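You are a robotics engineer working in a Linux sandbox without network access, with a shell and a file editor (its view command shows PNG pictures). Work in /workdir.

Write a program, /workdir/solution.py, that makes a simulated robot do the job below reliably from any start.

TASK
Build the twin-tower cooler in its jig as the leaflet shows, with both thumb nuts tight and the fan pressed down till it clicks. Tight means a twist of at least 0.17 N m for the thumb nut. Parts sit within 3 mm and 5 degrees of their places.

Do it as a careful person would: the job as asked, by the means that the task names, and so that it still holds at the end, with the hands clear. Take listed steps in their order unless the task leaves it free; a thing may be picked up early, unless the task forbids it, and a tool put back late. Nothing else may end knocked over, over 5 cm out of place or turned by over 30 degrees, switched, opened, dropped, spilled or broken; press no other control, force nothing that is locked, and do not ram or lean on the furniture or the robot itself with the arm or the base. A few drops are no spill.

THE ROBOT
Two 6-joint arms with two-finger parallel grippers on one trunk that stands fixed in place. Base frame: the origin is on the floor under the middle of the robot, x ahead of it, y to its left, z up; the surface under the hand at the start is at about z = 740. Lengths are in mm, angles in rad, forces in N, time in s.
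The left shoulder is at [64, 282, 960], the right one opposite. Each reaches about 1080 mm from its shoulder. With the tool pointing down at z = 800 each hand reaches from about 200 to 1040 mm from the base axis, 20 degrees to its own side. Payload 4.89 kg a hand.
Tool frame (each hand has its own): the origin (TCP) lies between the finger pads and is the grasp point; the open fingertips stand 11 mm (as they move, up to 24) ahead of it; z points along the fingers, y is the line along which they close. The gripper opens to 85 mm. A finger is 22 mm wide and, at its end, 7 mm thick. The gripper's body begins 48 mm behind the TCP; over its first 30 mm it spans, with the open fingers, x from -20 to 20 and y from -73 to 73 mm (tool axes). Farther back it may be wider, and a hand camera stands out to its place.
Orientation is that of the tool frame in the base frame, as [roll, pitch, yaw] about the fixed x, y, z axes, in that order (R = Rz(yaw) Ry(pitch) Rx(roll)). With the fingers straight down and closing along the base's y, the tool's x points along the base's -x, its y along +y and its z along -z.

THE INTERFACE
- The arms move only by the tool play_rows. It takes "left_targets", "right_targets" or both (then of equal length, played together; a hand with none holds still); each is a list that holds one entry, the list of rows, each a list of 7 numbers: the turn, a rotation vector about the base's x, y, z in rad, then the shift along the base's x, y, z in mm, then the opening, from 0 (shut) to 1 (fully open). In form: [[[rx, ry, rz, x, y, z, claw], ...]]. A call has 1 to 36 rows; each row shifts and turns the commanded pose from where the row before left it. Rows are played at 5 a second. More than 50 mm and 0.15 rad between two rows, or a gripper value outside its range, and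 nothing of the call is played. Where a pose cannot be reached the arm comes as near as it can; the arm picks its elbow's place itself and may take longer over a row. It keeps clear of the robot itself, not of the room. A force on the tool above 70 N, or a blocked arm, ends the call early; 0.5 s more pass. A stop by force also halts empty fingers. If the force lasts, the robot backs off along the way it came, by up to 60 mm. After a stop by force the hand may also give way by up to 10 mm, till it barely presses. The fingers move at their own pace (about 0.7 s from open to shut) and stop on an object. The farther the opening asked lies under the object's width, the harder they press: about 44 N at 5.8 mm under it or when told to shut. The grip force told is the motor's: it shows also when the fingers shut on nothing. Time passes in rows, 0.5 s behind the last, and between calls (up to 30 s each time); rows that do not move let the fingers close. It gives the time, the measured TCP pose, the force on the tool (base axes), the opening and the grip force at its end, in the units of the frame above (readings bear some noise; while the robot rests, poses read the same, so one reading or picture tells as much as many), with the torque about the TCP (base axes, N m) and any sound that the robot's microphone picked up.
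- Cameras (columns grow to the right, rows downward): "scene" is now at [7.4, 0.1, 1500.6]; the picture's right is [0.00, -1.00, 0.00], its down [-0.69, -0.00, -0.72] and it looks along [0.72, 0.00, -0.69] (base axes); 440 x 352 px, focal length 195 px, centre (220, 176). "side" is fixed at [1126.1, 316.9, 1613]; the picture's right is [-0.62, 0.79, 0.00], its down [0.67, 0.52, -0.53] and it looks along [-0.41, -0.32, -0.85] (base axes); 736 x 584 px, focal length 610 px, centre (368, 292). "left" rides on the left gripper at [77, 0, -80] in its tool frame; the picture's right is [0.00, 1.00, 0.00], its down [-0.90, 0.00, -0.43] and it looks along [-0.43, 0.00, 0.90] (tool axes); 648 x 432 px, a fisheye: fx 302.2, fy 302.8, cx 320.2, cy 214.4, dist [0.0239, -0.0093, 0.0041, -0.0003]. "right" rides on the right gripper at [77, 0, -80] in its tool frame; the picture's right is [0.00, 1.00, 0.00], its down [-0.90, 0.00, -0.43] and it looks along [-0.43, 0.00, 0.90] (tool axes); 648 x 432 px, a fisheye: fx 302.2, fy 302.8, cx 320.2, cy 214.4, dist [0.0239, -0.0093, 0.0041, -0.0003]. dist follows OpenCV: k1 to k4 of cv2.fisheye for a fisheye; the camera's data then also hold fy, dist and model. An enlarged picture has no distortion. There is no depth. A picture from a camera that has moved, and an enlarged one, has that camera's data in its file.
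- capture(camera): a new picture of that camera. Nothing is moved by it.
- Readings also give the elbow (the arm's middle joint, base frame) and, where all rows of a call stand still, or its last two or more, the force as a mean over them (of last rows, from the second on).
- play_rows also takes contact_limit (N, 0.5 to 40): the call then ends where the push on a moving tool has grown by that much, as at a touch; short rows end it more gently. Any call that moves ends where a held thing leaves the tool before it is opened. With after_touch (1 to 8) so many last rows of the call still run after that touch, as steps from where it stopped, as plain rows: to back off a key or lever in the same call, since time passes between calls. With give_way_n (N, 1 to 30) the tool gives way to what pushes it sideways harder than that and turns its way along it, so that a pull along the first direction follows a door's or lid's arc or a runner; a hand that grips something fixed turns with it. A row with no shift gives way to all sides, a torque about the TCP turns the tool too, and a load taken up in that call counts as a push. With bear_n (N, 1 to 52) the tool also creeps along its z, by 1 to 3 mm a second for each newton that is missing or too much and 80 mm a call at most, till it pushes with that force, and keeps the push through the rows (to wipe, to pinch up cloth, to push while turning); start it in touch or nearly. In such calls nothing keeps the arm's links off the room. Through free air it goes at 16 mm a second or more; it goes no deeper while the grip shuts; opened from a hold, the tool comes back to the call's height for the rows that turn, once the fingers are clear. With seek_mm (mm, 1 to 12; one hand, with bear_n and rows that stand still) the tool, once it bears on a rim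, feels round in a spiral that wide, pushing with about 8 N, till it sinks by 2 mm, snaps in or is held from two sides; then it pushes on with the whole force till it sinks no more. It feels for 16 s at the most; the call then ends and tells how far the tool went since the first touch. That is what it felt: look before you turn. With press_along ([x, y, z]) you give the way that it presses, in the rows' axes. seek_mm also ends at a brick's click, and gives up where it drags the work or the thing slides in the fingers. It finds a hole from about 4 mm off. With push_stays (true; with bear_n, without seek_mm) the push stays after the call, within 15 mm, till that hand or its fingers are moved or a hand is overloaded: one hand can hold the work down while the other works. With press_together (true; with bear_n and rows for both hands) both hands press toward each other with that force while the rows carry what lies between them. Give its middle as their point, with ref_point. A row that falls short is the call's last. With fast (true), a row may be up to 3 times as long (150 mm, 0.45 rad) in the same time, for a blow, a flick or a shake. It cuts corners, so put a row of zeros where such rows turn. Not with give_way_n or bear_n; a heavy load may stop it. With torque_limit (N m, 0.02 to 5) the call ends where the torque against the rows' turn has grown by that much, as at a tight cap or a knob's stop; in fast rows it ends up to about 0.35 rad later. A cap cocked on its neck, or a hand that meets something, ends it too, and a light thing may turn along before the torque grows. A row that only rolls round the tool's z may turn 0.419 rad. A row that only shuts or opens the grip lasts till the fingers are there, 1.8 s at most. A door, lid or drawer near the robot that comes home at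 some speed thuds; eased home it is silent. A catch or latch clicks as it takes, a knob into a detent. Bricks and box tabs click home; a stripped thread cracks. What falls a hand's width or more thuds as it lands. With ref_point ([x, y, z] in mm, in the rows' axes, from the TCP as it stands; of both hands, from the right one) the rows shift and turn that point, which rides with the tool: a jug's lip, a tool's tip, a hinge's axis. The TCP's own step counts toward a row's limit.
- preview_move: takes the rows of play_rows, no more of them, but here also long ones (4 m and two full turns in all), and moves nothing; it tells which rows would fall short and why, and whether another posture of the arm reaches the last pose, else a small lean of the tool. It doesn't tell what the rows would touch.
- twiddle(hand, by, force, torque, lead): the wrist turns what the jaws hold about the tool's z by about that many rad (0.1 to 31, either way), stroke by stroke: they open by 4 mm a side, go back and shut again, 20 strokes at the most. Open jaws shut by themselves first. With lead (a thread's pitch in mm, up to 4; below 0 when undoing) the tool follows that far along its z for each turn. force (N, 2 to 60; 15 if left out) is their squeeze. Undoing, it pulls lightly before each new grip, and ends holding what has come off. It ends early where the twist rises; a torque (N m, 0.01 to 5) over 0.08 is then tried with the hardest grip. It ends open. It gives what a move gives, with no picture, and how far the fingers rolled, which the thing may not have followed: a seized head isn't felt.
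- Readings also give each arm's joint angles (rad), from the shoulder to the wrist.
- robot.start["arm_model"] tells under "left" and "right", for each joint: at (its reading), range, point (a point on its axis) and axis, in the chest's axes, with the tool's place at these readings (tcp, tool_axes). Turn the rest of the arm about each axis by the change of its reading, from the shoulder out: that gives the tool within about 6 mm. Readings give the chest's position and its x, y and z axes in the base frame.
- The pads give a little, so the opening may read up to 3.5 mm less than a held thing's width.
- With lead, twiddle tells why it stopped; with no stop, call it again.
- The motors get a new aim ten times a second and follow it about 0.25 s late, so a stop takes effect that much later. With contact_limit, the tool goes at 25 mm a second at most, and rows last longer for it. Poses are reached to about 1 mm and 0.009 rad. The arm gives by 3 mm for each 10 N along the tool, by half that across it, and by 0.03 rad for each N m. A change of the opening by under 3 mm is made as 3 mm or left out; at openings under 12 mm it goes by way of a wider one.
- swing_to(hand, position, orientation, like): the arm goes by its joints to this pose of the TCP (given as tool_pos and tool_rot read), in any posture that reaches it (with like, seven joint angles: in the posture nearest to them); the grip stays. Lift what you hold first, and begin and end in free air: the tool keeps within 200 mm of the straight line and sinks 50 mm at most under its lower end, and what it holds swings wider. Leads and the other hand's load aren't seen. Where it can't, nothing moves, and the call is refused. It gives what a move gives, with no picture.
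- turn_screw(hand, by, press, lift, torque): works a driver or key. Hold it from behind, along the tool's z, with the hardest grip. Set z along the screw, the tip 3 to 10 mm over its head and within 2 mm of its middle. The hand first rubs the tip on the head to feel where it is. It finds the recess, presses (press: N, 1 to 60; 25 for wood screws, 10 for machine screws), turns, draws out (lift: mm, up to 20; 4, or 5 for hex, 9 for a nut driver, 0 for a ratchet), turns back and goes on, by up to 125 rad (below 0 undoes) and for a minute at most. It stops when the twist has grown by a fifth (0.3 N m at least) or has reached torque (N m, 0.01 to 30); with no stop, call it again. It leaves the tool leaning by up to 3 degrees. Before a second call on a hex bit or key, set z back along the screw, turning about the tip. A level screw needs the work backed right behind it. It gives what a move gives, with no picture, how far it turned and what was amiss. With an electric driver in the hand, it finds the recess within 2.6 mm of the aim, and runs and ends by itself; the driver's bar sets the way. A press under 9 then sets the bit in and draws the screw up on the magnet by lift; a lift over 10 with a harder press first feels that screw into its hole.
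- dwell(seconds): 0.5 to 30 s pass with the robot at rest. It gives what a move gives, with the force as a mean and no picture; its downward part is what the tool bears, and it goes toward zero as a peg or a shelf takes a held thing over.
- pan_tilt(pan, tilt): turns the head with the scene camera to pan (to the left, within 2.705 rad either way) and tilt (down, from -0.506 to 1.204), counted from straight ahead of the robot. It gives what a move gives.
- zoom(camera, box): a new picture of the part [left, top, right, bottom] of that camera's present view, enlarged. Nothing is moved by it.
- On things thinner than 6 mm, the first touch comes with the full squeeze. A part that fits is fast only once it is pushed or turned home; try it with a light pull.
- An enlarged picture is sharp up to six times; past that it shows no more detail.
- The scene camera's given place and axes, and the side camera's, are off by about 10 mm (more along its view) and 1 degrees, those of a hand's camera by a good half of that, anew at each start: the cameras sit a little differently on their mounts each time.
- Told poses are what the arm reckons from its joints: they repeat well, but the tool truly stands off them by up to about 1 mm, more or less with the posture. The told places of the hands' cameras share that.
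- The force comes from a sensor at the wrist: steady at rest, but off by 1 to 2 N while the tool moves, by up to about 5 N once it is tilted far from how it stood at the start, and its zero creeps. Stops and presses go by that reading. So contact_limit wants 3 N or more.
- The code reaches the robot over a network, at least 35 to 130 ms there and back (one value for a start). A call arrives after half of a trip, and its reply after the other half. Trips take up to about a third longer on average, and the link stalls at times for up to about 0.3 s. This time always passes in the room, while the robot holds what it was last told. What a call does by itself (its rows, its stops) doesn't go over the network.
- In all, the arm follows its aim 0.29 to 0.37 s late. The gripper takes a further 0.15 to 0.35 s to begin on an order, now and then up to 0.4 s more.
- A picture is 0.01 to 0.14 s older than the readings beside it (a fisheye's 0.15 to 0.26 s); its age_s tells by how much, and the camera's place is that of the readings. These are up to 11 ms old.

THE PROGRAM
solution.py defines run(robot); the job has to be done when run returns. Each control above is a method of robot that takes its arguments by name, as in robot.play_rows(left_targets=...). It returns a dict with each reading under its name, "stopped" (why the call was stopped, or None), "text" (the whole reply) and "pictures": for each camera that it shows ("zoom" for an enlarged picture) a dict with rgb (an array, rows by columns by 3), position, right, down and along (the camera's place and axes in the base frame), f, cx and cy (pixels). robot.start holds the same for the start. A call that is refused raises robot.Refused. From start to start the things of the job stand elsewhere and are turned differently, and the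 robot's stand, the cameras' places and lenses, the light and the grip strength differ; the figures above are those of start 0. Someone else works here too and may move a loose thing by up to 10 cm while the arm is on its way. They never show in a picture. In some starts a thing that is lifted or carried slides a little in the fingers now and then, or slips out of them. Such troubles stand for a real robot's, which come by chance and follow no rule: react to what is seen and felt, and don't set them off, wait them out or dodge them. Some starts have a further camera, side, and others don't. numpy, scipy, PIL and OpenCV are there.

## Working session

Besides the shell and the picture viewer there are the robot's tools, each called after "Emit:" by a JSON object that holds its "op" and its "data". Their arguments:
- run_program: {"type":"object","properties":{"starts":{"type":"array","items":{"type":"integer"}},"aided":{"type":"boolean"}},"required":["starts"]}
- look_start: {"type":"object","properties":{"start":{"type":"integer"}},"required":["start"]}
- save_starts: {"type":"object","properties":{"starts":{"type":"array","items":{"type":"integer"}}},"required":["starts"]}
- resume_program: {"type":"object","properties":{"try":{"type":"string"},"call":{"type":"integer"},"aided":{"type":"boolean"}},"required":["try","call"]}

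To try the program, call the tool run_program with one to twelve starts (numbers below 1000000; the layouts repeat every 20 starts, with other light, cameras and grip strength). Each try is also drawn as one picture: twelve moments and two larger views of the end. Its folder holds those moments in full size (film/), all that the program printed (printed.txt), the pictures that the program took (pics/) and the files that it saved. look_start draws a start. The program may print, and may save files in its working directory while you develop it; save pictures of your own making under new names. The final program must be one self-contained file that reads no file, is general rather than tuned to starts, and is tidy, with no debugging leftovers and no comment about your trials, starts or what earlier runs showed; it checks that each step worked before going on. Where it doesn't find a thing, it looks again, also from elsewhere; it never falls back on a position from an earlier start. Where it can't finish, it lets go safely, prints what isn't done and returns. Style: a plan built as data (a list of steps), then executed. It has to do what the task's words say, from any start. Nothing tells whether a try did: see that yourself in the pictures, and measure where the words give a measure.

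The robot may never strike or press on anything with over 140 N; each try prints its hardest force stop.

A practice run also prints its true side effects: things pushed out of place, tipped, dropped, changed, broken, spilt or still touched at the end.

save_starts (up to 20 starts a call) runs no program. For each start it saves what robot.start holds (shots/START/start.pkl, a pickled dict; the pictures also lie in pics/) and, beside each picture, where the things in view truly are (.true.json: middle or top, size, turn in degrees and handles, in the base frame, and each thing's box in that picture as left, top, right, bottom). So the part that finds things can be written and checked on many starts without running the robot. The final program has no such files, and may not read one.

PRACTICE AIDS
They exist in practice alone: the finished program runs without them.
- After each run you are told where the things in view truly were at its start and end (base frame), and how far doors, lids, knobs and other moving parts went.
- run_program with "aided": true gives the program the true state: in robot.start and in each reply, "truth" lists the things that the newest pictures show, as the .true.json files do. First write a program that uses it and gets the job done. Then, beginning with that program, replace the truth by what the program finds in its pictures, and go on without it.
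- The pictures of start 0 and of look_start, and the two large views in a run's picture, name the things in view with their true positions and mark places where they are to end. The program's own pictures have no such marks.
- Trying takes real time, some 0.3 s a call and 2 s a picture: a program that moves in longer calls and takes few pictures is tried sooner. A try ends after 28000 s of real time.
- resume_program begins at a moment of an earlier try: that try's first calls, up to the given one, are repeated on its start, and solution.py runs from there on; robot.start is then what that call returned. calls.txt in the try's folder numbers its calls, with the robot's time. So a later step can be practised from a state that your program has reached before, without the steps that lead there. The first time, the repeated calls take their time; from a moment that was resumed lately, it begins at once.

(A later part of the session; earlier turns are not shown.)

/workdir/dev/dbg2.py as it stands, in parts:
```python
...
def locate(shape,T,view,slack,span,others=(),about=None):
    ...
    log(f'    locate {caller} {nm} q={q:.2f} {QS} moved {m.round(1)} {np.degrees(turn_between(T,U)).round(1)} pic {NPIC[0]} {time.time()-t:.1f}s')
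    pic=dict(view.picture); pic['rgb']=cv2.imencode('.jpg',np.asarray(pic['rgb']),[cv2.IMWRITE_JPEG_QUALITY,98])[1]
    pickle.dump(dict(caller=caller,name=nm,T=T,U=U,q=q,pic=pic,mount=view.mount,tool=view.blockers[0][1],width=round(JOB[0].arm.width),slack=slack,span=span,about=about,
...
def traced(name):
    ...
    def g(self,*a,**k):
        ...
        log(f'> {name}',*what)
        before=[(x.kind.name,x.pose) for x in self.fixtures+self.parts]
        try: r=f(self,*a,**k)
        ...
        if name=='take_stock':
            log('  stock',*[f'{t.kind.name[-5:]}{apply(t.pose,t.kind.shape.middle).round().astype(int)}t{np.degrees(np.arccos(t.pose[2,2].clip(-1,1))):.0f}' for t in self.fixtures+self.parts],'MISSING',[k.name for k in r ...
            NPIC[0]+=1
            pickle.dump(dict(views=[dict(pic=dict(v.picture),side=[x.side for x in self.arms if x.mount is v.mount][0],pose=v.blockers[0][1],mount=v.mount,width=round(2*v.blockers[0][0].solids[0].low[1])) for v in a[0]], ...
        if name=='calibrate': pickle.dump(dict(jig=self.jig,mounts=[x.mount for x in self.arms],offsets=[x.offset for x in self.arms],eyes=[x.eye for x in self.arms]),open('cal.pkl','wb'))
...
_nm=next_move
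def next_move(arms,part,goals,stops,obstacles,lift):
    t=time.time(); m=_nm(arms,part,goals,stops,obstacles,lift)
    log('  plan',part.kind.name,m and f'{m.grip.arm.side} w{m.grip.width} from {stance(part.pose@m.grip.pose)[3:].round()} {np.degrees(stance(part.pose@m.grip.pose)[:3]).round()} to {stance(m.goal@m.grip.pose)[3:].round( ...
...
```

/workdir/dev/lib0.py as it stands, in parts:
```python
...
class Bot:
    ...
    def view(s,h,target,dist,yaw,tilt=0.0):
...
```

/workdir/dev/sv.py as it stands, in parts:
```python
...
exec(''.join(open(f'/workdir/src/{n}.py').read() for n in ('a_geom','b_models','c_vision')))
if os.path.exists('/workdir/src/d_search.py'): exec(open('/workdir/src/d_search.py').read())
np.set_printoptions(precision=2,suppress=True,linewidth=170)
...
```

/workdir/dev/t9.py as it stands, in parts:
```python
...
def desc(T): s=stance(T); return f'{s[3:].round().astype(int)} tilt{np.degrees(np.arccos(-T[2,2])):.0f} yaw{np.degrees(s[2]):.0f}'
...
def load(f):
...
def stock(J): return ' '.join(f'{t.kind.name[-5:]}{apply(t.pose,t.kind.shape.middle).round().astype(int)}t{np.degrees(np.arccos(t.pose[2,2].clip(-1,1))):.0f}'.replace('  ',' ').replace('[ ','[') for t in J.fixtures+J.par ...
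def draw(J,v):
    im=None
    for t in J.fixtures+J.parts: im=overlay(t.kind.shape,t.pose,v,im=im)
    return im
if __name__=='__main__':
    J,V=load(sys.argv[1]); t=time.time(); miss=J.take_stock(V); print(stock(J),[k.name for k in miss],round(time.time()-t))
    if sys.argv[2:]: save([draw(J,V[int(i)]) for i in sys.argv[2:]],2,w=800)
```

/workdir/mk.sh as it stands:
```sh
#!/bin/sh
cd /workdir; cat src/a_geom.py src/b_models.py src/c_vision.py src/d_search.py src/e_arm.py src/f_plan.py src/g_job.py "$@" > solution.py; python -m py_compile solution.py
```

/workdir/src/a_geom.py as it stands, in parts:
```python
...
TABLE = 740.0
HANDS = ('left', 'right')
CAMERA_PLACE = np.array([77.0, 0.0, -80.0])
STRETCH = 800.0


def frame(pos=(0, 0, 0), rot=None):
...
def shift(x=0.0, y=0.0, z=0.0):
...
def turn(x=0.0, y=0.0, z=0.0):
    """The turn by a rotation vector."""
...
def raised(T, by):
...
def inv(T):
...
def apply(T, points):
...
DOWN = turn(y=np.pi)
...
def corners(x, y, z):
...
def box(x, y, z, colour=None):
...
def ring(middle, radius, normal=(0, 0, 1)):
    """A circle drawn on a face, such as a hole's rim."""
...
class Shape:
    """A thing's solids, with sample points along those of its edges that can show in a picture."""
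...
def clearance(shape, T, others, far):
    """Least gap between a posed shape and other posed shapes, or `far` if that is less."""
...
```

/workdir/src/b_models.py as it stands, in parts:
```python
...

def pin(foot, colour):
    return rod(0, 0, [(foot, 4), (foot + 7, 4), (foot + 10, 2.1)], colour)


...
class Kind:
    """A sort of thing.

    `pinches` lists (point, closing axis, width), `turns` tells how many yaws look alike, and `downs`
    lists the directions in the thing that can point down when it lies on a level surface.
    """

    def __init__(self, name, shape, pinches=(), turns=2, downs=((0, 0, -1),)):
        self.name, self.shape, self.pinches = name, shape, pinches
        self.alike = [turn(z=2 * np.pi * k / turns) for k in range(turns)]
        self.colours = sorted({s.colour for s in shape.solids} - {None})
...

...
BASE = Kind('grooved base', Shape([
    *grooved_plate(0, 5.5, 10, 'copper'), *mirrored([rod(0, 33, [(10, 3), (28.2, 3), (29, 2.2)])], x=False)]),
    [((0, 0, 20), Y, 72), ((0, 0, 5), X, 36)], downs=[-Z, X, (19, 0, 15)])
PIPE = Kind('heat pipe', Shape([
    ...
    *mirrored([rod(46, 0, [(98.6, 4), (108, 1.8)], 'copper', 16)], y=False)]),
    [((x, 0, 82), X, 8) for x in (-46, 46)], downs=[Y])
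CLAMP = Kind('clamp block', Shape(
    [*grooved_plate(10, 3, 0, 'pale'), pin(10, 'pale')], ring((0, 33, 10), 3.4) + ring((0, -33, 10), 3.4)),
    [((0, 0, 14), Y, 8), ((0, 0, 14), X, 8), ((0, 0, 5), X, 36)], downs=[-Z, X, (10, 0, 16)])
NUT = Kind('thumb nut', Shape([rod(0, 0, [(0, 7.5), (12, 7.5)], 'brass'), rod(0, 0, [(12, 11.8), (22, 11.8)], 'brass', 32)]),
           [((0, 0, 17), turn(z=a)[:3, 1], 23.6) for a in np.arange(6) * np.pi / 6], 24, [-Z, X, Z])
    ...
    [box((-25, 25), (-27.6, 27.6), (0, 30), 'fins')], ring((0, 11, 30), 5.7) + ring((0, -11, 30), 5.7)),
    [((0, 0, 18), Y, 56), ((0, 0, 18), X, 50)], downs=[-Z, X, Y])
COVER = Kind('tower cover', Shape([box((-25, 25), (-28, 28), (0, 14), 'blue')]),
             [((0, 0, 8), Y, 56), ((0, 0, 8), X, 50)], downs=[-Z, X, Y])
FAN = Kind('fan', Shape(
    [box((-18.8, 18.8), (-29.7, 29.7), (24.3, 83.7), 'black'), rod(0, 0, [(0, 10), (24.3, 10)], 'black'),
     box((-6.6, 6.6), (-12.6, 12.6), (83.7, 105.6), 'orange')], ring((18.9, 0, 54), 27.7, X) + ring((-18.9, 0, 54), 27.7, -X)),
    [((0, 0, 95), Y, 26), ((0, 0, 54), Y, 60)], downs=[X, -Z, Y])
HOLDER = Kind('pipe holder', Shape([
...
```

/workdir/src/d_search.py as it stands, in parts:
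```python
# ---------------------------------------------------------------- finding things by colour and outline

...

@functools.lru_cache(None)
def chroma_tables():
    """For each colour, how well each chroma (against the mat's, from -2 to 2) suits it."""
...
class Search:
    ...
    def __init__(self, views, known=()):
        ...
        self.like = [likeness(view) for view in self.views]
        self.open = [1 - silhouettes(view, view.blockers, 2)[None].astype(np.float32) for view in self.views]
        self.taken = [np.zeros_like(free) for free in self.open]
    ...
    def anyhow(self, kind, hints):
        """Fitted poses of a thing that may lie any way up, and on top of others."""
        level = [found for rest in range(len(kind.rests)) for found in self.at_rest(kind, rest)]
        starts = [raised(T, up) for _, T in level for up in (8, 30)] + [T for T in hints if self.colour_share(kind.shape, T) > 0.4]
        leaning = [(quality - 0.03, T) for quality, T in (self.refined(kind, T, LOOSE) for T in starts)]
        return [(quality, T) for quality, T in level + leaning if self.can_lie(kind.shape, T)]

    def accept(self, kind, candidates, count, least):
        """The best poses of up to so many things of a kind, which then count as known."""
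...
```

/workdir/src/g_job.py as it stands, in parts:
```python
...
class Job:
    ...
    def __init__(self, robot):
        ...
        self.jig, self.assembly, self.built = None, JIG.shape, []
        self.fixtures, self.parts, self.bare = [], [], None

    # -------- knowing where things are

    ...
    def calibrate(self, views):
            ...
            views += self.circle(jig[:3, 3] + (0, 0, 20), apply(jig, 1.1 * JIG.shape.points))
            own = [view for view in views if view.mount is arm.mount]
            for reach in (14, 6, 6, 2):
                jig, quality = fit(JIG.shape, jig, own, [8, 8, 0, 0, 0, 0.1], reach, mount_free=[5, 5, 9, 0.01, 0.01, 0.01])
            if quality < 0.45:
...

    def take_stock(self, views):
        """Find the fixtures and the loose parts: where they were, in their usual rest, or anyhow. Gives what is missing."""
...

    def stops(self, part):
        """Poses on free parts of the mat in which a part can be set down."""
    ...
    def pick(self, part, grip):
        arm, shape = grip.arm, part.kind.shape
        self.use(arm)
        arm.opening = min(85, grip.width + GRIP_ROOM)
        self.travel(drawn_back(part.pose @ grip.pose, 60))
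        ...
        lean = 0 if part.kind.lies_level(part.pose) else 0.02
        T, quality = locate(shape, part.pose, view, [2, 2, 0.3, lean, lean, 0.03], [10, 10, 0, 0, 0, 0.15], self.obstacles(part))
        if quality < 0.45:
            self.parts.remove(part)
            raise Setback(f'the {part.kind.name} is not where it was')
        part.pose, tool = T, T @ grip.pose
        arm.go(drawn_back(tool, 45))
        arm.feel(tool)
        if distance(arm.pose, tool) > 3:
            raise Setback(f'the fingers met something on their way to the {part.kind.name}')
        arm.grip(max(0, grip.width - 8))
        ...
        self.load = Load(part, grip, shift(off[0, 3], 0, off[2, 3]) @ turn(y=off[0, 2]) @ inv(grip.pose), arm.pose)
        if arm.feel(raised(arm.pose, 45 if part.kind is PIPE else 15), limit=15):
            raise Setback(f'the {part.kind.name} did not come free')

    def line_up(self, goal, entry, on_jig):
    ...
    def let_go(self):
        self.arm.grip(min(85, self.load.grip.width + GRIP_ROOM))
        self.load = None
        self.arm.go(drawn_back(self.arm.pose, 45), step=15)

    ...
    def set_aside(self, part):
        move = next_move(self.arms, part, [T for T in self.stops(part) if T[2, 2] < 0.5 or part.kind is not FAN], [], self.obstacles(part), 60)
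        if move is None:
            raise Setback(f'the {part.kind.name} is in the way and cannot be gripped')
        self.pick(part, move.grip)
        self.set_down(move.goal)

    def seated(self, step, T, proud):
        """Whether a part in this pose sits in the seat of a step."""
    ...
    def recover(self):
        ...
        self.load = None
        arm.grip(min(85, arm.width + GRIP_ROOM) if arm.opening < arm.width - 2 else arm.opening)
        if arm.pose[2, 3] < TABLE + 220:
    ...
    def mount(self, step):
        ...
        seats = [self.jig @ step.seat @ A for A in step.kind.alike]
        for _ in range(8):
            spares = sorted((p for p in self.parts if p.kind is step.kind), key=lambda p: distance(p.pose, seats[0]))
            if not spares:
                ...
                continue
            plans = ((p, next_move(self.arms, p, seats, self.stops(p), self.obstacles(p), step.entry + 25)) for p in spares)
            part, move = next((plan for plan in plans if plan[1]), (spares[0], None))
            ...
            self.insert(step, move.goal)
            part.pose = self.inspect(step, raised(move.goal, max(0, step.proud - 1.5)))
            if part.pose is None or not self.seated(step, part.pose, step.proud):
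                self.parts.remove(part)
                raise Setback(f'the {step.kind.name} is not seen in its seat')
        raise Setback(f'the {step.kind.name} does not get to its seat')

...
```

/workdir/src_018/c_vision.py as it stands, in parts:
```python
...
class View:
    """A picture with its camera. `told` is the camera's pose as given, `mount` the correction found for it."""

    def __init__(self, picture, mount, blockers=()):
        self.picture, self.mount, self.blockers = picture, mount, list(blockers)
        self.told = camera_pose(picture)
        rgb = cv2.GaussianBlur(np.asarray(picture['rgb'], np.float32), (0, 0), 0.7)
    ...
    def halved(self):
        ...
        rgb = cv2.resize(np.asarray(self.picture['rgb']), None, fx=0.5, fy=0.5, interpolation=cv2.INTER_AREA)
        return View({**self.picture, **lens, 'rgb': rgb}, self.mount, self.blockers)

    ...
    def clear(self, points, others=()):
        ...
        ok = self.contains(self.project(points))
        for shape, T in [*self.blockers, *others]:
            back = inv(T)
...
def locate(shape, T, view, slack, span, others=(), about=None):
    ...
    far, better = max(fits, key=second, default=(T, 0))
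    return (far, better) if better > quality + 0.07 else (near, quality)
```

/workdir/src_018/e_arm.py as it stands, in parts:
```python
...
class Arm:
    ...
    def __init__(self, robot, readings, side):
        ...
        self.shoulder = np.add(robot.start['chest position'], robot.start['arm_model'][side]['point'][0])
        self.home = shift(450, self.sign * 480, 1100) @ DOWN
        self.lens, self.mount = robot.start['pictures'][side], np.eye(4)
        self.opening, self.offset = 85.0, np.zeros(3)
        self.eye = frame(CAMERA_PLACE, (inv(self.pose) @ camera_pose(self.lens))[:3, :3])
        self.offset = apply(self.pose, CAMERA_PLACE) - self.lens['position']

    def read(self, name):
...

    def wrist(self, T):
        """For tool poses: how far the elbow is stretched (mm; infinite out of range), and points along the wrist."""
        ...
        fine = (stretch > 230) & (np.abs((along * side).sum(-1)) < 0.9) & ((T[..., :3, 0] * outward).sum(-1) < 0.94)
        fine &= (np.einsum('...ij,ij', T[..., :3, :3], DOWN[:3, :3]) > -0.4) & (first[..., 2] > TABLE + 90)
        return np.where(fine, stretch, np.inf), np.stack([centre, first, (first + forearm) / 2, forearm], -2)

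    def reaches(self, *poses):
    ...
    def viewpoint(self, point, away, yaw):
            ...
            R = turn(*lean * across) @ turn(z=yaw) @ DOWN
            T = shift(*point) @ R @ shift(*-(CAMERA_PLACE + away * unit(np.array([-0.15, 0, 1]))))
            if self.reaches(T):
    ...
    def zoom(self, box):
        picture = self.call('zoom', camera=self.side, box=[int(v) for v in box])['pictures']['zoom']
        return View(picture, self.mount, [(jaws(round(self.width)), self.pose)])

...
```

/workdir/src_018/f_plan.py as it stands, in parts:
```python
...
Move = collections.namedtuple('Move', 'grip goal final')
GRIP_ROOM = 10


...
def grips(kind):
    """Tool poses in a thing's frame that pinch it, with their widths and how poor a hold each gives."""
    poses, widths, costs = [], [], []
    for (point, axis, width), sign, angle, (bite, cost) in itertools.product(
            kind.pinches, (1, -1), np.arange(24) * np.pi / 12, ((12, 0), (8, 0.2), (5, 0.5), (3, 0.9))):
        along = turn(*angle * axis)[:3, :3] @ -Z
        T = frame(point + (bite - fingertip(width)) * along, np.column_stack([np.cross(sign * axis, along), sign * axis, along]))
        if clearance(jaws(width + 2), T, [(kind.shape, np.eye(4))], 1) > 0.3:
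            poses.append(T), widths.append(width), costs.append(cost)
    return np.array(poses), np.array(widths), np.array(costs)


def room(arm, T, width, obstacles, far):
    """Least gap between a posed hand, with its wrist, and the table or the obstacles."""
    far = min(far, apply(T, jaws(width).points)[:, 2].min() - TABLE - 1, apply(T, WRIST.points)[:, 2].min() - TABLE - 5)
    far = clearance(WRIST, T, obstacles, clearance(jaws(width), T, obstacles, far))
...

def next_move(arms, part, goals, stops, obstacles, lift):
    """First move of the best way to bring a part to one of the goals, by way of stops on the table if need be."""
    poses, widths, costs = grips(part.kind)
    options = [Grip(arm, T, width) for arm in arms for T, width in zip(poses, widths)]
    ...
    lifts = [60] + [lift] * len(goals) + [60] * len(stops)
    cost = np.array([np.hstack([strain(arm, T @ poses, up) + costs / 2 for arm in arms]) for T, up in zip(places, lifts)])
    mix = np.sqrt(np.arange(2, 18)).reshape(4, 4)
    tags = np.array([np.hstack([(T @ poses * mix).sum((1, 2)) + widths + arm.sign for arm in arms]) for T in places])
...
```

View /workdir/m.png

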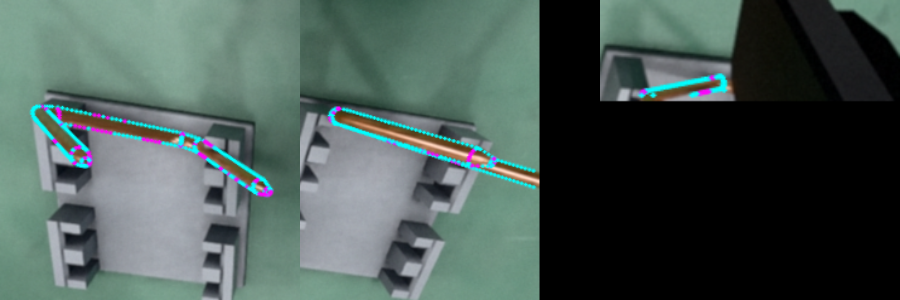

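```bash
cd /workdir && python - <<'E'
def sub(p,*pairs):
    s=open(p).read()
    for a,b in pairs:
        assert s.count(a)==1,(p,a,s.count(a))
        s=s.replace(a,b)
    open(p,'w').write(s)
sub('src/a_geom.py',("CAMERA_PLACE = np.array([77.0, 0.0, -80.0])\nSTRETCH = 800.0\n","STRETCH = 812.0\n"))
sub('src/b_models.py',
("""    `pinches` lists (point, closing axis, width), `turns` tells how many yaws look alike, and `downs`
    lists the directions in the thing that can point down when it lies on a level surface.
    \"\"\"

    def __init__(self, name, shape, pinches=(), turns=2, downs=((0, 0, -1),)):
        self.name, self.shape, self.pinches = name, shape, pinches
""","""    `pinches` lists (point, closing axis, width), `turns` tells how many yaws look alike, `downs` lists the
    directions in the thing that can point down when it lies on a level surface, and `twins` lists the
    other ways up that have the same outline.
    \"\"\"

    def __init__(self, name, shape, pinches=(), turns=2, downs=((0, 0, -1),), twins=()):
        self.name, self.shape, self.pinches, self.twins = name, shape, pinches, twins
"""),
("""    [((0, 0, 20), Y, 72), ((0, 0, 5), X, 36)], downs""","""    [((0, 0, 20), Y, 72), *plate_pinches(5, 10)], downs"""),
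("""    [((x, 0, 82), X, 8) for x in (-46, 46)], downs=[Y])""","""    [*((at, axis, 8) for at in corners((-46, 46), 0, (82, 50)) for axis in (X, Y)), ((0, 0, 4), Y, 8), ((0, 0, 4), Z, 8)], downs=[Y])"""),
("""((0, 0, 14), X, 8), ((0, 0, 5), X, 36)], downs""","""((0, 0, 14), X, 8), *plate_pinches(6, 10)], downs"""),
("""def pin(foot""","""def plate_pinches(height):
    \"\"\"Ways to hold a grooved plate: across its width, or by its faces near an edge.\"\"\"
    return [*((at, X, 36) for at in corners(0, (0, -30, 30), height)), *((at, Z, 10) for at in corners((-12, 12), (-22, 22), 5))]


def pin(foot"""),
("""    [((0, 0, 18), Y, 56), ((0, 0, 18), X, 50)], downs=[-Z, X, Y])""","""    [((0, 0, 18), Y, 56), ((0, 0, 18), X, 50), ((0, 0, 15), Z, 30)], downs=[-Z, X, Y])"""),
("""COVER = Kind('tower cover', Shape([box((-25, 25), (-28, 28), (0, 14), 'blue')]),
             [((0, 0, 8), Y, 56), ((0, 0, 8), X, 50)], downs=[-Z, X, Y])""","""COVER = Kind('tower cover', Shape(
    [box((-25, 25), (-28, 28), (0, 14), 'blue')], ring((0, 11, 0), 5.7, -Z) + ring((0, -11, 0), 5.7, -Z)),
    [((0, 0, 7.5), Y, 56), ((0, 0, 7.5), X, 50), ((0, 0, 7), Z, 14)], downs=[-Z, X, Y, Z], twins=[shift(z=14) @ turn(x=np.pi)])"""),
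("""    [((0, 0, 95), Y, 26), ((0, 0, 54), Y, 60)], downs""","""    [((0, 0, 95), Y, 26), ((0, 0, 95), X, 13.2), ((0, 0, 54), Y, 60), ((0, 0, 70), X, 38)], downs"""),
)
s=open('src/b_models.py').read().replace('plate_pinches(5, 10)','plate_pinches(5)').replace('plate_pinches(6, 10)','plate_pinches(5)'); open('src/b_models.py','w').write(s)
sub('src/e_arm.py',
("""        self.home = shift(450, self.sign * 480, 1100) @ DOWN
""","""        self.home = shift(400, self.sign * 520, 1100) @ DOWN
"""),
("""        self.eye = frame(CAMERA_PLACE, (inv(self.pose) @ camera_pose(self.lens))[:3, :3])
        self.offset = apply(self.pose, CAMERA_PLACE) - self.lens['position']
""","""        self.eye = inv(self.pose) @ camera_pose(self.lens)
"""),
("""    def wrist(self, T):""","""    def align(self, views):
        \"\"\"Find the level offset of the tool's readings from the camera's, from pictures at several turns of the hand.\"\"\"
        lhs = np.vstack([np.c_[view.tool[:3, :3], -np.eye(3, 2)] for view in views])
        self.offset[:2] += np.linalg.lstsq(lhs, np.hstack([(view.told - view.tool)[:3, 3] for view in views]), rcond=None)[0][3:]

    def wrist(self, T):"""),
("""& (first[..., 2] > TABLE + 90)
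""","""& (first[..., 2] > TABLE + 90)
        fine &= np.linalg.norm(centre[..., :2] - self.home[:2, 3] * (1, -1), axis=-1) > 300
"""),
("-(CAMERA_PLACE + away","-(self.eye[:3, 3] + away"),
("return View(picture, self.mount, [(jaws(round(self.width)), self.pose)])","return View(picture, self.mount, self.pose, jaws(round(self.width)))"),
)
sub('src/c_vision.py',
('''    """A picture with its camera. `told` is the camera's pose as given, `mount` the correction found for it."""

    def __init__(self, picture, mount, blockers=()):
        self.picture, self.mount, self.blockers = picture, mount, list(blockers)
''','''    """A picture from a hand. `told` is the camera's pose as given, `mount` the correction found for it."""

    def __init__(self, picture, mount, tool, fingers):
        self.picture, self.mount, self.tool, self.fingers = picture, mount, tool, fingers
'''),
("self.mount, self.blockers)","self.mount, self.tool, self.fingers)"),
("[*self.blockers, *others]","[(self.fingers, self.tool), *others]"),
("""# ---------------------------------------------------------------- finding""" if False else """    return (far, better) if better > quality + 0.07 else (near, quality)
""","""    return (far, better) if better > quality + 0.07 else (near, quality)


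def evidence(shape, T, view, others):
    \"\"\"How much more of a posed shape's edges is borne out by a picture than not.\"\"\"
    edges = Edges(shape, T, view, 1, others)
    return (edges.match(T, 0.3)[1] - 0.5) @ edges.weight if len(edges.local) else 0.0
"""))
sub('src/d_search.py',("silhouettes(view, view.blockers, 2)","silhouettes(view, [(view.fingers, view.tool)], 2)"),
("""        level = [found for rest in range(len(kind.rests)) for found in self.at_rest(kind, rest)]
        starts = [raised(T, up) for _, T in level for up in (8, 30)] + [T for T in hints if self.colour_share(kind.shape, T) > 0.4]
        leaning = [(quality - 0.03, T) for quality, T in (self.refined(kind, T, LOOSE) for T in starts)]
        return [(quality, T) for quality, T in level + leaning if self.can_lie(kind.shape, T)]
""","""        level = [found for rest in range(len(kind.rests)) for found in self.at_rest(kind, rest)]
        starts = [raised(T, 8) for _, T in level] + [T for T in hints + self.tumbles(kind) if self.colour_share(kind.shape, T) > 0.4]
        leaning = [(quality - 0.03, T) for quality, T in (self.refined(kind, T, LOOSE) for T in starts)]
        return [(quality, T) for quality, T in level + leaning if self.can_lie(kind.shape, T)]
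"""))
sub('src/f_plan.py',
('''    """Tool poses in a thing's frame that pinch it, with their widths and how poor a hold each gives."""
    poses, widths, costs = [], [], []
    for (point, axis, width), sign, angle, (bite, cost) in itertools.product(
            kind.pinches, (1, -1), np.arange(24) * np.pi / 12, ((12, 0), (8, 0.2), (5, 0.5), (3, 0.9))):
        along = turn(*angle * axis)[:3, :3] @ -Z
        T = frame(point + (bite - fingertip(width)) * along, np.column_stack([np.cross(sign * axis, along), sign * axis, along]))
        if clearance(jaws(width + 2), T, [(kind.shape, np.eye(4))], 1) > 0.3:
            poses.append(T), widths.append(width), costs.append(cost)
    return np.array(poses), np.array(widths), np.array(costs)
''','''    """Tool poses in a thing's frame that pinch it, with their widths, how poor a hold each gives, and the hand's corners.

    The pads come from a side of the thing or aslant, and their leading corner passes the pinched point by the bite.
    """
    found = []
    for (point, axis, width), side, slant, (bite, cost) in itertools.product(
            kind.pinches, np.arange(4) * np.pi / 2, np.arange(-2, 4) * np.pi / 12, ((12, 0), (8, 0.2), (5.3, 0.5), (3.3, 0.9))):
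        along = turn(*(side + slant) * axis)[:3, :3] @ (X if axis[2] else -Z)
        sine, across = abs(np.sin(slant)), np.cross(axis, along)
        inset = min(11, bite / max(2 * sine, 0.01))
        tip = point + (bite - inset * sine) / np.cos(slant) * along + np.sign(slant) * (11 - inset) * across
        T = frame(tip - fingertip(width) * along, np.column_stack([across, axis, along]))
        for T in (T, T @ turn(z=np.pi)):
            if clearance(jaws(width + 2), T, [(kind.shape, np.eye(4))], 1) > 0.3 and clearance(WRIST, T, [(kind.shape, np.eye(4))], 3) >= 3:
                hand = np.vstack([jaws(width).points, jaws(opened(width)).points, WRIST.points])
                found.append((T, width, cost + sine + (11 - inset) / 8, apply(T, hand)))
    return [np.array(column) for column in zip(*found)]
'''),
('''@functools.lru_cache(None)
def grips''','''def opened(width):
    return min(85, width + 10)


@functools.lru_cache(None)
def grips'''),
("GRIP_ROOM = 10\n",""),
("apply(T, jaws(width).points)[:, 2].min() - TABLE - 1,","apply(T, jaws(width).points)[:, 2].min() - TABLE + 0.5,"),
("min(85, grip.width + GRIP_ROOM)","opened(grip.width)"),
("def next_move(arms, part, goals, stops, obstacles, lift):","def next_move(arms, part, goals, stops, obstacles, lift, failed):"),
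("poses, widths, costs = grips(part.kind)","poses, widths, costs, hands = grips(part.kind)"),
("""    cost = np.array([np.hstack([strain(arm, T @ poses, up) + costs / 2 for arm in arms]) for T, up in zip(places, lifts)])
""","""    cost = np.full((len(places), len(arms), len(poses)), np.inf)
    for row, T, up in zip(cost, places, lifts):
        clear = (hands @ T[2, :3]).min(1) + T[2, 3] > TABLE
        row[:, clear] = [strain(arm, T @ poses[clear], up) + costs[clear] / 2 for arm in arms]
    for tool in failed:
        off = inv(tool) @ part.pose @ poses
        cost[0] += 3 * ((np.linalg.norm(off[:, :3, 3], axis=1) < 20) & (np.trace(off, axis1=1, axis2=2) > 3.9))
    cost = cost.reshape(len(places), -1)
"""))
E
python - <<'E'
import re
p='/workdir/src/g_job.py'; s=open(p).read()
a=s.index('    def take_stock'); b=s.index('    def stops')
s=s[:a]+'''    def take_stock(self, views, before):
        """Find the fixtures and the loose parts where they were before, or at first in their usual rest, and else anyhow.

        Gives the places that deserve a closer look, and whether a part is missing.
        """
        steps = [step for step in PLAN if step.action is Job.mount and step not in self.built]
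        missing = collections.Counter([LEAFLET, HOLDER, REST, *(step.kind for step in steps)])
        search, found, doubts = Search(views, [(self.assembly, self.jig)]), [], []

        def slots(kind):
            return [t.pose @ shift(0, y, 8) for t in found for y in (-44, -22, 22, 44) if (t.kind, kind) == (HOLDER, PIPE)]

        def as_expected(kind):
            hints = [t.pose for t in before if t.kind is kind] if before else slots(kind)
            return search.at_hints(kind, hints) if before or hints else search.at_rest(kind)

        def anyhow(kind):
            seats = [self.jig @ raised(step.seat, up) for step in steps if step.kind is kind for up in np.arange(0, step.entry, 12)]
            return search.anyhow(kind, seats + slots(kind)) if kind.pinches else search.at_rest(kind)

        for way, least in ((as_expected, 0.44), (anyhow, 0.33)):
            for kind in (kind for kind in (LEAFLET, HOLDER, PIPE, FAN, REST, COVER, PACK, CLAMP, BASE, NUT) if missing[kind]):
                for score, T in search.best(kind, way(kind), missing[kind], least if kind.pinches else least - 0.1):
                    if way is anyhow and kind.pinches:
                        doubts.append(apply(T, kind.shape.middle))
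                    if score:
                        found.append(Thing(kind, T))
                        missing[kind] -= 1
        self.fixtures, self.parts = [t for t in found if not t.kind.pinches], [t for t in found if t.kind.pinches]
        self.bare = search.bare() * search.mat
        return doubts, len(self.parts) < len(steps)

    def survey(self):
        """Look the table over; look closer at what lies unexpectedly, and again from elsewhere while a part is missing."""
        views = self.sweep([(520, 400, 1100, 0), (830, 400, 1100, -0.2), (830, 130, 1100, -0.2), (520, 130, 1100, 0)])
        if self.jig is None:
            self.calibrate(views)
        before, seen, swept = [t for t in self.fixtures + self.parts if t is not self.handled], [], False
        for _ in range(5):
            doubts, missing = self.take_stock(views, before)
            doubts = [place for place in doubts if all(np.linalg.norm(place - other) > 50 for other in seen)]
            if missing and not swept:
                views += self.sweep([(640, 520, 1060, 0), (700, 270, 1040, 0), (680, 0, 1040, 0), (440, 200, 1040, 0)])
                doubts, swept = [*doubts, self.jig[:3, 3] + (0, 0, 60)], True
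            if not doubts:
                break
            for place in doubts:
                self.use(self.arms[int(place[1] < 0)])
                views += self.circle(place, place + corners((-85, 85), (-85, 85), (-20, 50)))
            seen += doubts

'''+s[b:]
s=s.replace("min(85, grip.width + GRIP_ROOM)","opened(grip.width)").replace("min(85, self.load.grip.width + GRIP_ROOM)","opened(self.load.grip.width)")
def sub(*pairs):
    global s
    for a,b in pairs:
        assert s.count(a)==1,(a,s.count(a))
        s=s.replace(a,b)
sub(("        self.fixtures, self.parts, self.bare = [], [], None\n","        self.fixtures, self.parts, self.bare = [], [], None\n        self.handled, self.failed = None, []\n"),
("""            own = [view for view in views if view.mount is arm.mount]
""","""            own = [view for view in views if view.mount is arm.mount]
            arm.align(own)
"""),
("""        arm, shape = grip.arm, part.kind.shape
        self.use(arm)
""","""        \"\"\"Look at a part closely and lift it; False if it lies otherwise than was thought, so that the grip does not suit.\"\"\"
        arm, shape, others = grip.arm, part.kind.shape, self.obstacles(part)
        self.handled = part
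        self.failed.append(part.pose @ grip.pose)
        self.use(arm)
"""),
("[10, 10, 0, 0, 0, 0.15], self.obstacles(part))","[10, 10, 0, 0, 0, 0.15], others)"),
("""            self.parts.remove(part)
            raise Setback(f'the {part.kind.name} is not where it was')
        part.pose, tool = T, T @ grip.pose
""","""            raise Setback(f'the {part.kind.name} is not where it was')
        part.pose = max([T, *(T @ twin for twin in part.kind.twins)], key=lambda U: evidence(shape, U, view, others) + 3 * (U is T))
        tool = T @ grip.pose
        if part.pose is not T:
            return False
"""),
("""        if arm.feel(raised(arm.pose, 45 if part.kind is PIPE else 15), limit=15):
            raise Setback(f'the {part.kind.name} did not come free')
""","""        lift = next((up for up in range(15, 120, 10) if clearance(shape, raised(T, up), others, 5) >= 5), 120)
        if arm.feel(raised(arm.pose, lift), limit=15):
            raise Setback(f'the {part.kind.name} did not come free')
        return True
"""),
("""        self.load = None
        self.arm.go(drawn_back""","""        self.load = None
        self.arm.go(drawn_back"""),
("""        move = next_move(self.arms, part, [T for T in self.stops(part) if T[2, 2] < 0.5 or part.kind is not FAN], [], self.obstacles(part), 60)
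""","""        goals = [T for T in self.stops(part) if T[2, 2] < 0.5 or part.kind is not FAN]
        move = next_move(self.arms, part, goals, [], self.obstacles(part), 60, self.failed)
"""),
("""        self.pick(part, move.grip)
        self.set_down(move.goal)

""","""        if self.pick(part, move.grip):
            self.set_down(move.goal)

"""),
("arm.grip(min(85, arm.width + GRIP_ROOM) if arm.opening < arm.width - 2 else arm.opening)","arm.grip(opened(arm.width) if arm.read('grasp_force') > 5 else arm.opening)"),
("step.entry + 25)) for p in spares)","step.entry + 25, self.failed)) for p in spares)"),
("""            self.pick(part, move.grip)
            if not move.final:""","""            if not self.pick(part, move.grip):
                continue
            if not move.final:"""),
("""            part.pose = self.inspect(step, raised(move.goal, max(0, step.proud - 1.5)))
            if part.pose is None or not self.seated(step, part.pose, step.proud):
                self.parts.remove(part)
                raise Setback(f'the {step.kind.name} is not seen in its seat')
""","""            T = self.inspect(step, raised(move.goal, max(0, step.proud - 1.5)))
            if T is None or not self.seated(step, T, step.proud):
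                raise Setback(f'the {step.kind.name} is not seen in its seat')
            part.pose = T
"""),
("        for _ in range(8):\n            spares","        for _ in range(10):\n            spares"),
)
open(p,'w').write(s)
p='/workdir/src/d_search.py'; s=open(p).read()
s=s[:s.index('    def accept')]+'''    def best(self, kind, candidates, count, least):
        """The best poses of up to so many things of a kind, and whether each is sure; the sure ones then count as known."""
        pool = list(candidates)
        for _ in range(count if pool else 0):
            score, T = max(((quality * self.colour_share(kind.shape, T), T) for quality, T in pool), key=first)
            if score > least / 2:
                yield score > least, T
            if score <= least:
                break
            self.explain(kind.shape, T)
'''
open(p,'w').write(s)
p='/workdir/src/g_job.py'; s=open(p).read()
s=s.replace("for score, T in search.best","for sure, T in search.best").replace("                    if score:\n","                    if sure:\n")
open(p,'w').write(s)
E
cd /workdir; grep -n "failed" src/g_job.py; grep -n "blockers\|View(" dev/*.py | cut -c1-140
```

```text
36:        self.handled, self.failed = None, []
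180:        self.failed.append(part.pose @ grip.pose)
260:        move = next_move(self.arms, part, goals, [], self.obstacles(part), 60, self.failed)
311:            plans = ((p, next_move(self.arms, p, seats, self.stops(p), self.obstacles(p), step.entry + 25, self.failed)) for p in spares)
dev/col.py:6:    v=View(d['pictures']['scene'],np.eye(4))
dev/col.py:16:        v=View(d['pictures'][h],np.eye(4))
dev/dbg2.py:24:    pickle.dump(dict(caller=caller,name=nm,T=T,U=U,q=q,pic=pic,mount=view.mount,tool=view.blockers[0][1],width=round(JOB[0].a
dev/dbg2.py:41:            pickle.dump(dict(views=[dict(pic=dict(v.picture),side=[x.side for x in self.arms if x.mount is v.mount][0],pose=v
dev/lf.py:7:V2=[View(d[k],np.eye(4)) for k in ('side','left','right')]
dev/meas.py:46:def views(tag): return [View(v['pic'],mount[v['hand']]) for v in G['views'] if v['tag']==tag]
dev/run4.py:19:    pickle.dump([dict(pic=dict(v.picture), side=v.side, pose=v.blockers[0][1], cal=hasattr(v, 'cal')) for v in V], open('surv
dev/sv.py:15:    V=[View(d['pic'],m[d['side']],[(jaws(85),d['pose'])]) for d in D]
dev/sv.py:21:    V=[View(d['pic'],m[d['side']],[(jaws(85),d['pose'])]) for d in D]
dev/t1.py:6:V=[View(v['pic'],mount['left']) for v in G['views'] if v['tag']=='jig' and v['hand']=='left']
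dev/t14.py:6:    D['view']=View(D['pic'],D['mount'],[(jaws(D['width']),D['tool'])]); D['shape']=KINDS[D['name']].shape; return D
dev/t14.py:10:        D=loc(f); v=View(D['pic'],D['mount']); print(D['caller'],D['name'],D['width'],D['mount'][:3,3],np.degrees(Rotation.fro
dev/t8.py:10:    p,m,tool=pic(run,n); v=View(p,m,[(jaws(w),tool)])
dev/t9.py:8:    D=pickle.load(open(f,'rb')); V=[View(d['pic'],d['mount'],[(jaws(d.get('width',85)),d['pose'])]) for d in D['views']]
```

```bash
cd /workdir && sed -i 's/self\.failed/self.tried/g' src/g_job.py && sed -i 's/lift, failed)/lift, tried)/; s/for tool in failed/for tool in tried/' src/f_plan.py && 
sed -i "s/\[(jaws(85),d\['pose'\])\]/d['pose'],jaws(85)/" dev/sv.py && sed -i "s/\[(jaws(d.get('width',85)),d\['pose'\])\]/d['pose'],jaws(d.get('width',85))/" dev/t9.py && sed -i "s/\[(jaws(D\['width'\]),D\['tool'\])\]/D['tool'],jaws(D['width'])/" dev/t14.py &&
python - <<'E'
p='dev/dbg2.py'; s=open(p).read()
s=s.replace('view.blockers[0][1]','view.tool').replace('v.blockers[0][1]','v.tool').replace('v.blockers[0][0]','v.fingers')
s=s.replace("before=[(x.kind.name,x.pose) for x in self.fixtures+self.parts]","before=[(x.kind.name,x.pose) for x in a[1]] if name=='take_stock' else 0")
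s=s.replace("'MISSING',[k.name for k in r]","'DOUBTS',[d.round() for d in r[0]],'MISSING'*r[1]")
s=s.replace("def next_move(arms,part,goals,stops,obstacles,lift):","def next_move(arms,part,goals,stops,obstacles,lift,tried):").replace("m=_nm(arms,part,goals,stops,obstacles,lift)","m=_nm(arms,part,goals,stops,obstacles,lift,tried)")
s=s.replace("""            pickle.dump(dict(views=[dict(pic=dict(v.picture),""","""            pickle.dump(dict(views=[dict(pic={**v.picture,'rgb':cv2.imencode('.jpg',np.asarray(v.picture['rgb']),[cv2.IMWRITE_JPEG_QUALITY,98,cv2.IMWRITE_JPEG_SAMPLING_FACTOR,cv2.IMWRITE_JPEG_SAMPLING_FACTOR_444])[1]},""")
s=s.replace("    pic=dict(view.picture); pic['rgb']=cv2.imencode('.jpg',np.asarray(pic['rgb']),[cv2.IMWRITE_JPEG_QUALITY,98])[1]","    pic=dict(view.picture); pic['rgb']=cv2.imencode('.jpg',np.asarray(pic['rgb']),[cv2.IMWRITE_JPEG_QUALITY,98,cv2.IMWRITE_JPEG_SAMPLING_FACTOR,cv2.IMWRITE_JPEG_SAMPLING_FACTOR_444])[1]")
open(p,'w').write(s)
p='dev/t9.py'; s=open(p).read()
s=s.replace("    D=pickle.load(open(f,'rb')); V=","    D=pickle.load(open(f,'rb'))\n    for d in D['views']:\n        if d['pic']['rgb'].ndim<3: d['pic']['rgb']=cv2.imdecode(d['pic']['rgb'],1)\n    V=")
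s=s.replace("miss=J.take_stock(V); print(stock(J),[k.name for k in miss],","miss=J.take_stock(V,list(J.parts)); print(stock(J),miss,")
open(p,'w').write(s)
E
cat > dev/t16.py <<'E'
# planner dry run: t16.py normal STARTS | rests START
import sys
__name__='x'; exec(open('/workdir/dev/t9.py').read())
def fake(J):
    def pick(part,grip):
        J.load=Load(part,grip,None,None); T=part.pose@grip.pose
        print(f' | {grip.arm.side[0]} w{grip.width} {desc(T)} tip{apply(T,jaws(grip.width).points)[:,2].min()-TABLE:.1f}',end=''); return True
    def down(goal): J.load.part.pose=goal; print(f' -> STOP {desc(goal@J.load.grip.pose)} up{goal[2,2]:.1f}',end='')
    def ins(step,goal): J.load.part.pose=goal; print(f' -> {desc(goal@J.load.grip.pose)}',end='')
    J.pick,J.set_down,J.insert,J.inspect=pick,down,ins,lambda step,T:T
def start(s):
    J,V=load(sorted(glob.glob(f'/workdir/runs/*_start{s}/stock001.pkl'))[-1]); J.take_stock(V,[]); fake(J); return J
def do(J,st):
    t=time.time()
    try: J.mount(st)
    except Setback as e: print(' SETBACK',e,end=''); J.built.append(st)
    print(f' {time.time()-t:.1f}s')
if sys.argv[1]=='normal':
    for k in (BASE,PIPE,CLAMP,NUT,PACK,COVER,FAN): t=time.time(); print(k.name,len(grips(k)[0]),round(time.time()-t,1),end='; ')
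    for s in sys.argv[2:]:
        J=start(s); print('start',s)
        for st in PLAN:
            if st.action is Job.mount: print(st.kind.name[-5:],end=''); do(J,st)
else:
    import copy
    J=start(sys.argv[2]); rng=np.random.default_rng(int(sys.argv[2])); seen=set()
    for st in PLAN:
        if st.action is not Job.mount: continue
        last=[s for s in PLAN if s.kind is st.kind and s.action is Job.mount][-1] is st
        if last:
            p=[p for p in J.parts if p.kind is st.kind][0]; keep=(p.pose,list(J.parts),list(J.built),J.assembly); spots=J.stops(p)
            for r in st.kind.rests[st.kind is not PIPE:]:
                for k in range(2):
                    m=apply(spots[rng.integers(len(spots))],st.kind.shape.middle)
                    p.pose=shift(m[0],m[1],TABLE)@turn(z=rng.uniform(0,7))@shift(*-apply(r,st.kind.shape.middle)[:2])@r
                    print(st.kind.name[-5:],(-r[2,:3]).round(1),end=''); do(J,st)
                    p.pose,J.parts,J.built,J.assembly=keep[0],list(keep[1]),list(keep[2]),keep[3]
        so=sys.stdout; sys.stdout=open('/dev/null','w'); do(J,st); sys.stdout=so
E
nproc; (python dev/t16.py normal 136 > /tmp/a.txt 2>&1 &) ; python dev/t16.py rests 131; cat /tmp/a.txt
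```

```text
2
 base [ 1. -0. -0.] | l w72 [482 138 761] tilt60 yaw-106 tip3.6 -> [681  53 781] tilt30 yaw-88 1.0s
 base [ 1. -0. -0.] | l w10 [701 469 787] tilt0 yaw-56 tip22.0 -> STOP [468 162 787] tilt0 yaw-0 up0.0 | l w72 [490 136 761] tilt60 yaw-81 tip3.6 -> [681  53 781] tilt30 yaw-88 0.9s
 base [ 0.8 -0.   0.6] | l w10 [618 301 781] tilt41 yaw-50 tip12.6 -> STOP [569 395 789] tilt15 yaw-30 up0.0 | l w72 [606 404 761] tilt60 yaw54 tip3.6 -> [681  53 781] tilt30 yaw-88 1.2s
 base [ 0.8 -0.   0.6] | l w10 [619 378 780] tilt38 yaw-53 tip12.6 -> STOP [612 371 787] tilt0 yaw-30 up0.0 | l w72 [606 404 761] tilt60 yaw54 tip3.6 -> [681  53 781] tilt30 yaw-88 0.9s
 pipe [-0.  1. -0.] SETBACK the heat pipe cannot be gripped 0.3s
 pipe [-0.  1. -0.] SETBACK the heat pipe cannot be gripped 0.2s
block [ 1. -0. -0.] | r w8 [ 542 -367  763] tilt60 yaw-40 tip0.9 -> STOP [505  58 778] tilt30 yaw0 up1.0 | l w8 [510  58 775] tilt0 yaw0 tip10.7 -> [681  50 795] tilt0 yaw90 2.2s
block [ 1. -0. -0.] | l w10 [877 354 783] tilt0 yaw10 tip18.0 -> STOP [501 473 783] tilt0 yaw30 up0.0 | l w8 [536 456 763] tilt60 yaw-54 tip0.9 -> STOP [505  58 778] tilt30 yaw0 up1.0 | l w8 [510  58 775] tilt0 yaw0 tip10.7 -> [681  50 795] tilt0 yaw90 2.7s
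block [ 0.5 -0.   0.8] | l w10 [543  64 772] tilt58 yaw-35 tip5.5 -> STOP [527  42 791] tilt0 yaw-30 up0.0 | l w8 [524  81 763] tilt60 yaw54 tip0.9 -> STOP [505  58 778] tilt30 yaw0 up1.0 | l w8 [510  58 775] tilt0 yaw0 tip10.7 -> [681  50 795] tilt0 yaw90 2.4s
block [ 0.5 -0.   0.8] | l w10 [492 466 772] tilt58 yaw-24 tip5.5 -> STOP [501 473 791] tilt0 yaw30 up0.0 | l w8 [536 456 763] tilt60 yaw-54 tip0.9 -> STOP [505  58 778] tilt30 yaw0 up1.0 | l w8 [510  58 775] tilt0 yaw0 tip10.7 -> [681  50 795] tilt0 yaw90 2.1s
b nut [ 1. -0. -0.] | l w23.6 [556  52 768] tilt0 yaw17 tip3.9 -> STOP [496 155 768] tilt0 yaw0 up0.0 | l w23.6 [505 155 769] tilt45 yaw0 tip3.9 -> STOP [533  50 766] tilt45 yaw0 up1.0 | l w23.6 [550  50 773] tilt0 yaw0 tip9.0 -> [714  50 803] tilt0 yaw90 8.9s
b nut [ 1. -0. -0.] | l w23.6 [555  54 768] tilt0 yaw39 tip3.9 -> STOP [496 155 768] tilt0 yaw0 up0.0 | l w23.6 [505 155 769] tilt45 yaw0 tip3.9 -> STOP [533  50 766] tilt45 yaw0 up1.0 | l w23.6 [550  50 773] tilt0 yaw0 tip9.0 -> [714  50 803] tilt0 yaw90 9.8s
b nut [ 0. -0.  1.] | r w56 [ 685 -104  766] tilt0 yaw-16 tip6.2 -> STOP [510  58 766] tilt0 yaw0 up1.0 SETBACK the thumb nut cannot be gripped 1.3s
b nut [ 0. -0.  1.] | l w60.0 [503 301 787] tilt0 yaw-45 tip28.0 -> STOP [596 395 773] tilt0 yaw0 up0.0 SETBACK the thumb nut cannot be gripped 1.2s
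 pack [ 1. -0. -0.] | r w56 [ 699 -156  771] tilt60 yaw-94 tip11.7 -> [681  -2 853] tilt30 yaw88 1.3s
 pack [ 1. -0. -0.] | r w56 [534  34 775] tilt45 yaw-42 tip13.0 -> STOP [ 580 -126  764] tilt45 yaw57 up1.0 | l w50 [ 585 -118  767] tilt0 yaw-30 tip6.0 -> [681   4 851] tilt0 yaw-0 1.3s
 pack [-0.  1. -0.] | l w50 [482 144 775] tilt45 yaw50 tip12.0 -> STOP [497 155 769] tilt45 yaw-0 up1.0 | l w50 [490 155 767] tilt0 yaw-0 tip6.0 -> [681   4 851] tilt0 yaw-0 0.9s
 pack [-0.  1. -0.] | r w50 [ 718 -251  775] tilt45 yaw54 tip12.0 -> STOP [520  40 769] tilt45 yaw-0 up1.0 | l w50 [528  40 767] tilt0 yaw-0 tip6.0 -> [681   4 851] tilt0 yaw-0 0.8s
cover [ 1. -0. -0.] | r w56 [ 660 -151  769] tilt60 yaw-42 tip9.0 -> [681   0 879] tilt30 yaw88 0.7s
cover [ 1. -0. -0.] | r w56 [ 556 -209  769] tilt60 yaw-36 tip9.0 -> [681   0 879] tilt30 yaw88 0.7s
cover [-0.  1. -0.] | l w50 [631 278 775] tilt45 yaw-23 tip12.4 -> STOP [520  42 765] tilt45 yaw-0 up1.0 | l w50 [528  42 765] tilt0 yaw-0 tip4.2 -> [681   4 879] tilt0 yaw-0 2.2s
cover [-0.  1. -0.] | l w50 [528  42 777] tilt0 yaw-8 tip16.0 -> STOP [543 -78 777] tilt0 yaw-30 up0.0 | r w50 [559 -87 772] tilt60 yaw-27 tip12.0 -> [677   4 880] tilt30 yaw-0 2.5s
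cover [ 0. -0.  1.] | r w56 [ 654 -137  763] tilt45 yaw5 tip1.2 -> STOP [529 -69 771] tilt45 yaw-28 up0.0 | r w56 [558 -86 769] tilt60 yaw-27 tip9.0 -> [681   0 879] tilt30 yaw88 1.5s
cover [ 0. -0.  1.] | r w50 [ 767 -124  765] tilt30 yaw83 tip1.2 -> STOP [528  24 772] tilt60 yaw-81 up0.0 | l w50 [528  62 772] tilt60 yaw81 tip12.0 -> [677   4 880] tilt30 yaw-0 2.7s
fan [-0. -0. -1.] | l w26.0 [ 528 -212  851] tilt0 yaw73 tip87.0 -> [681  50 881] tilt0 yaw90 0.7s
fan [-0. -0. -1.] | l w26.0 [520  35 851] tilt0 yaw-29 tip87.0 -> [681  50 881] tilt0 yaw90 0.7s
fan [-0.  1. -0.] | r w13.2 [ 589 -189  774] tilt60 yaw19 tip12.6 -> [676  50 889] tilt30 yaw-0 0.7s
fan [-0.  1. -0.] | l w13.2 [538 -20 774] tilt60 yaw73 tip12.6 -> [676  50 889] tilt30 yaw-0 0.9s
grooved base 812 0.7; heat pipe 1376 1.1; clamp block 1144 0.5; thumb nut 1152 0.4; fin pack 576 0.3; tower cover 576 0.2; fan 404 0.4; start 136
 base | r w60.0 [876 -10 782] tilt14 yaw-87 tip20.8 -> STOP [669 -52 768] tilt15 yaw0 up0.0 | r w72 [662  47 767] tilt0 yaw62 tip11.2 -> [830   0 778] tilt0 yaw-90 0.6s
 pipe | l w8 [827 290 838] tilt1 yaw3 tip73.1 -> [819  46 850] tilt0 yaw0 0.4s
 pipe | l w8 [892 293 842] tilt1 yaw3 tip77.5 -> [841  46 850] tilt0 yaw0 0.4s
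block | r w8 [ 694 -158  775] tilt0 yaw36 tip10.3 -> [830   0 795] tilt0 yaw-90 0.7s
b nut | r w23.6 [ 616 -107  773] tilt0 yaw-0 tip8.7 -> [797   0 803] tilt0 yaw-90 2.1s
b nut | r w23.6 [ 744 -254  773] tilt0 yaw31 tip9.0 -> [863   0 803] tilt0 yaw-90 1.6s
 pack | r w56 [950 -62 768] tilt15 yaw2 tip6.2 -> [830  43 822] tilt15 yaw89 0.7s
 pack | r w50 [ 779 -172  767] tilt0 yaw82 tip5.8 -> [830 -46 821] tilt0 yaw0 0.7s
 pack | r w50 [ 724 -321  769] tilt15 yaw-57 tip5.5 -> [827  46 853] tilt15 yaw0 0.6s
 pack | r w50 [ 935 -332  767] tilt0 yaw-1 tip6.1 -> [830 -46 851] tilt0 yaw0 0.7s
cover | r w56 [ 955 -158  764] tilt15 yaw33 tip1.7 -> [830  42 878] tilt15 yaw89 0.8s
cover | r w50 [ 633 -272  765] tilt0 yaw-49 tip4.3 -> [830 -46 879] tilt0 yaw0 1.0s
fan | r w60.0 [666 -52 766] tilt0 yaw0 tip6.8 -> STOP [ 678 -136  766] tilt0 yaw-60 up0.0 | r w26.0 [ 708 -187  766] tilt60 yaw-54 tip4.4 -> [830  -7 883] tilt30 yaw88 1.1s
```

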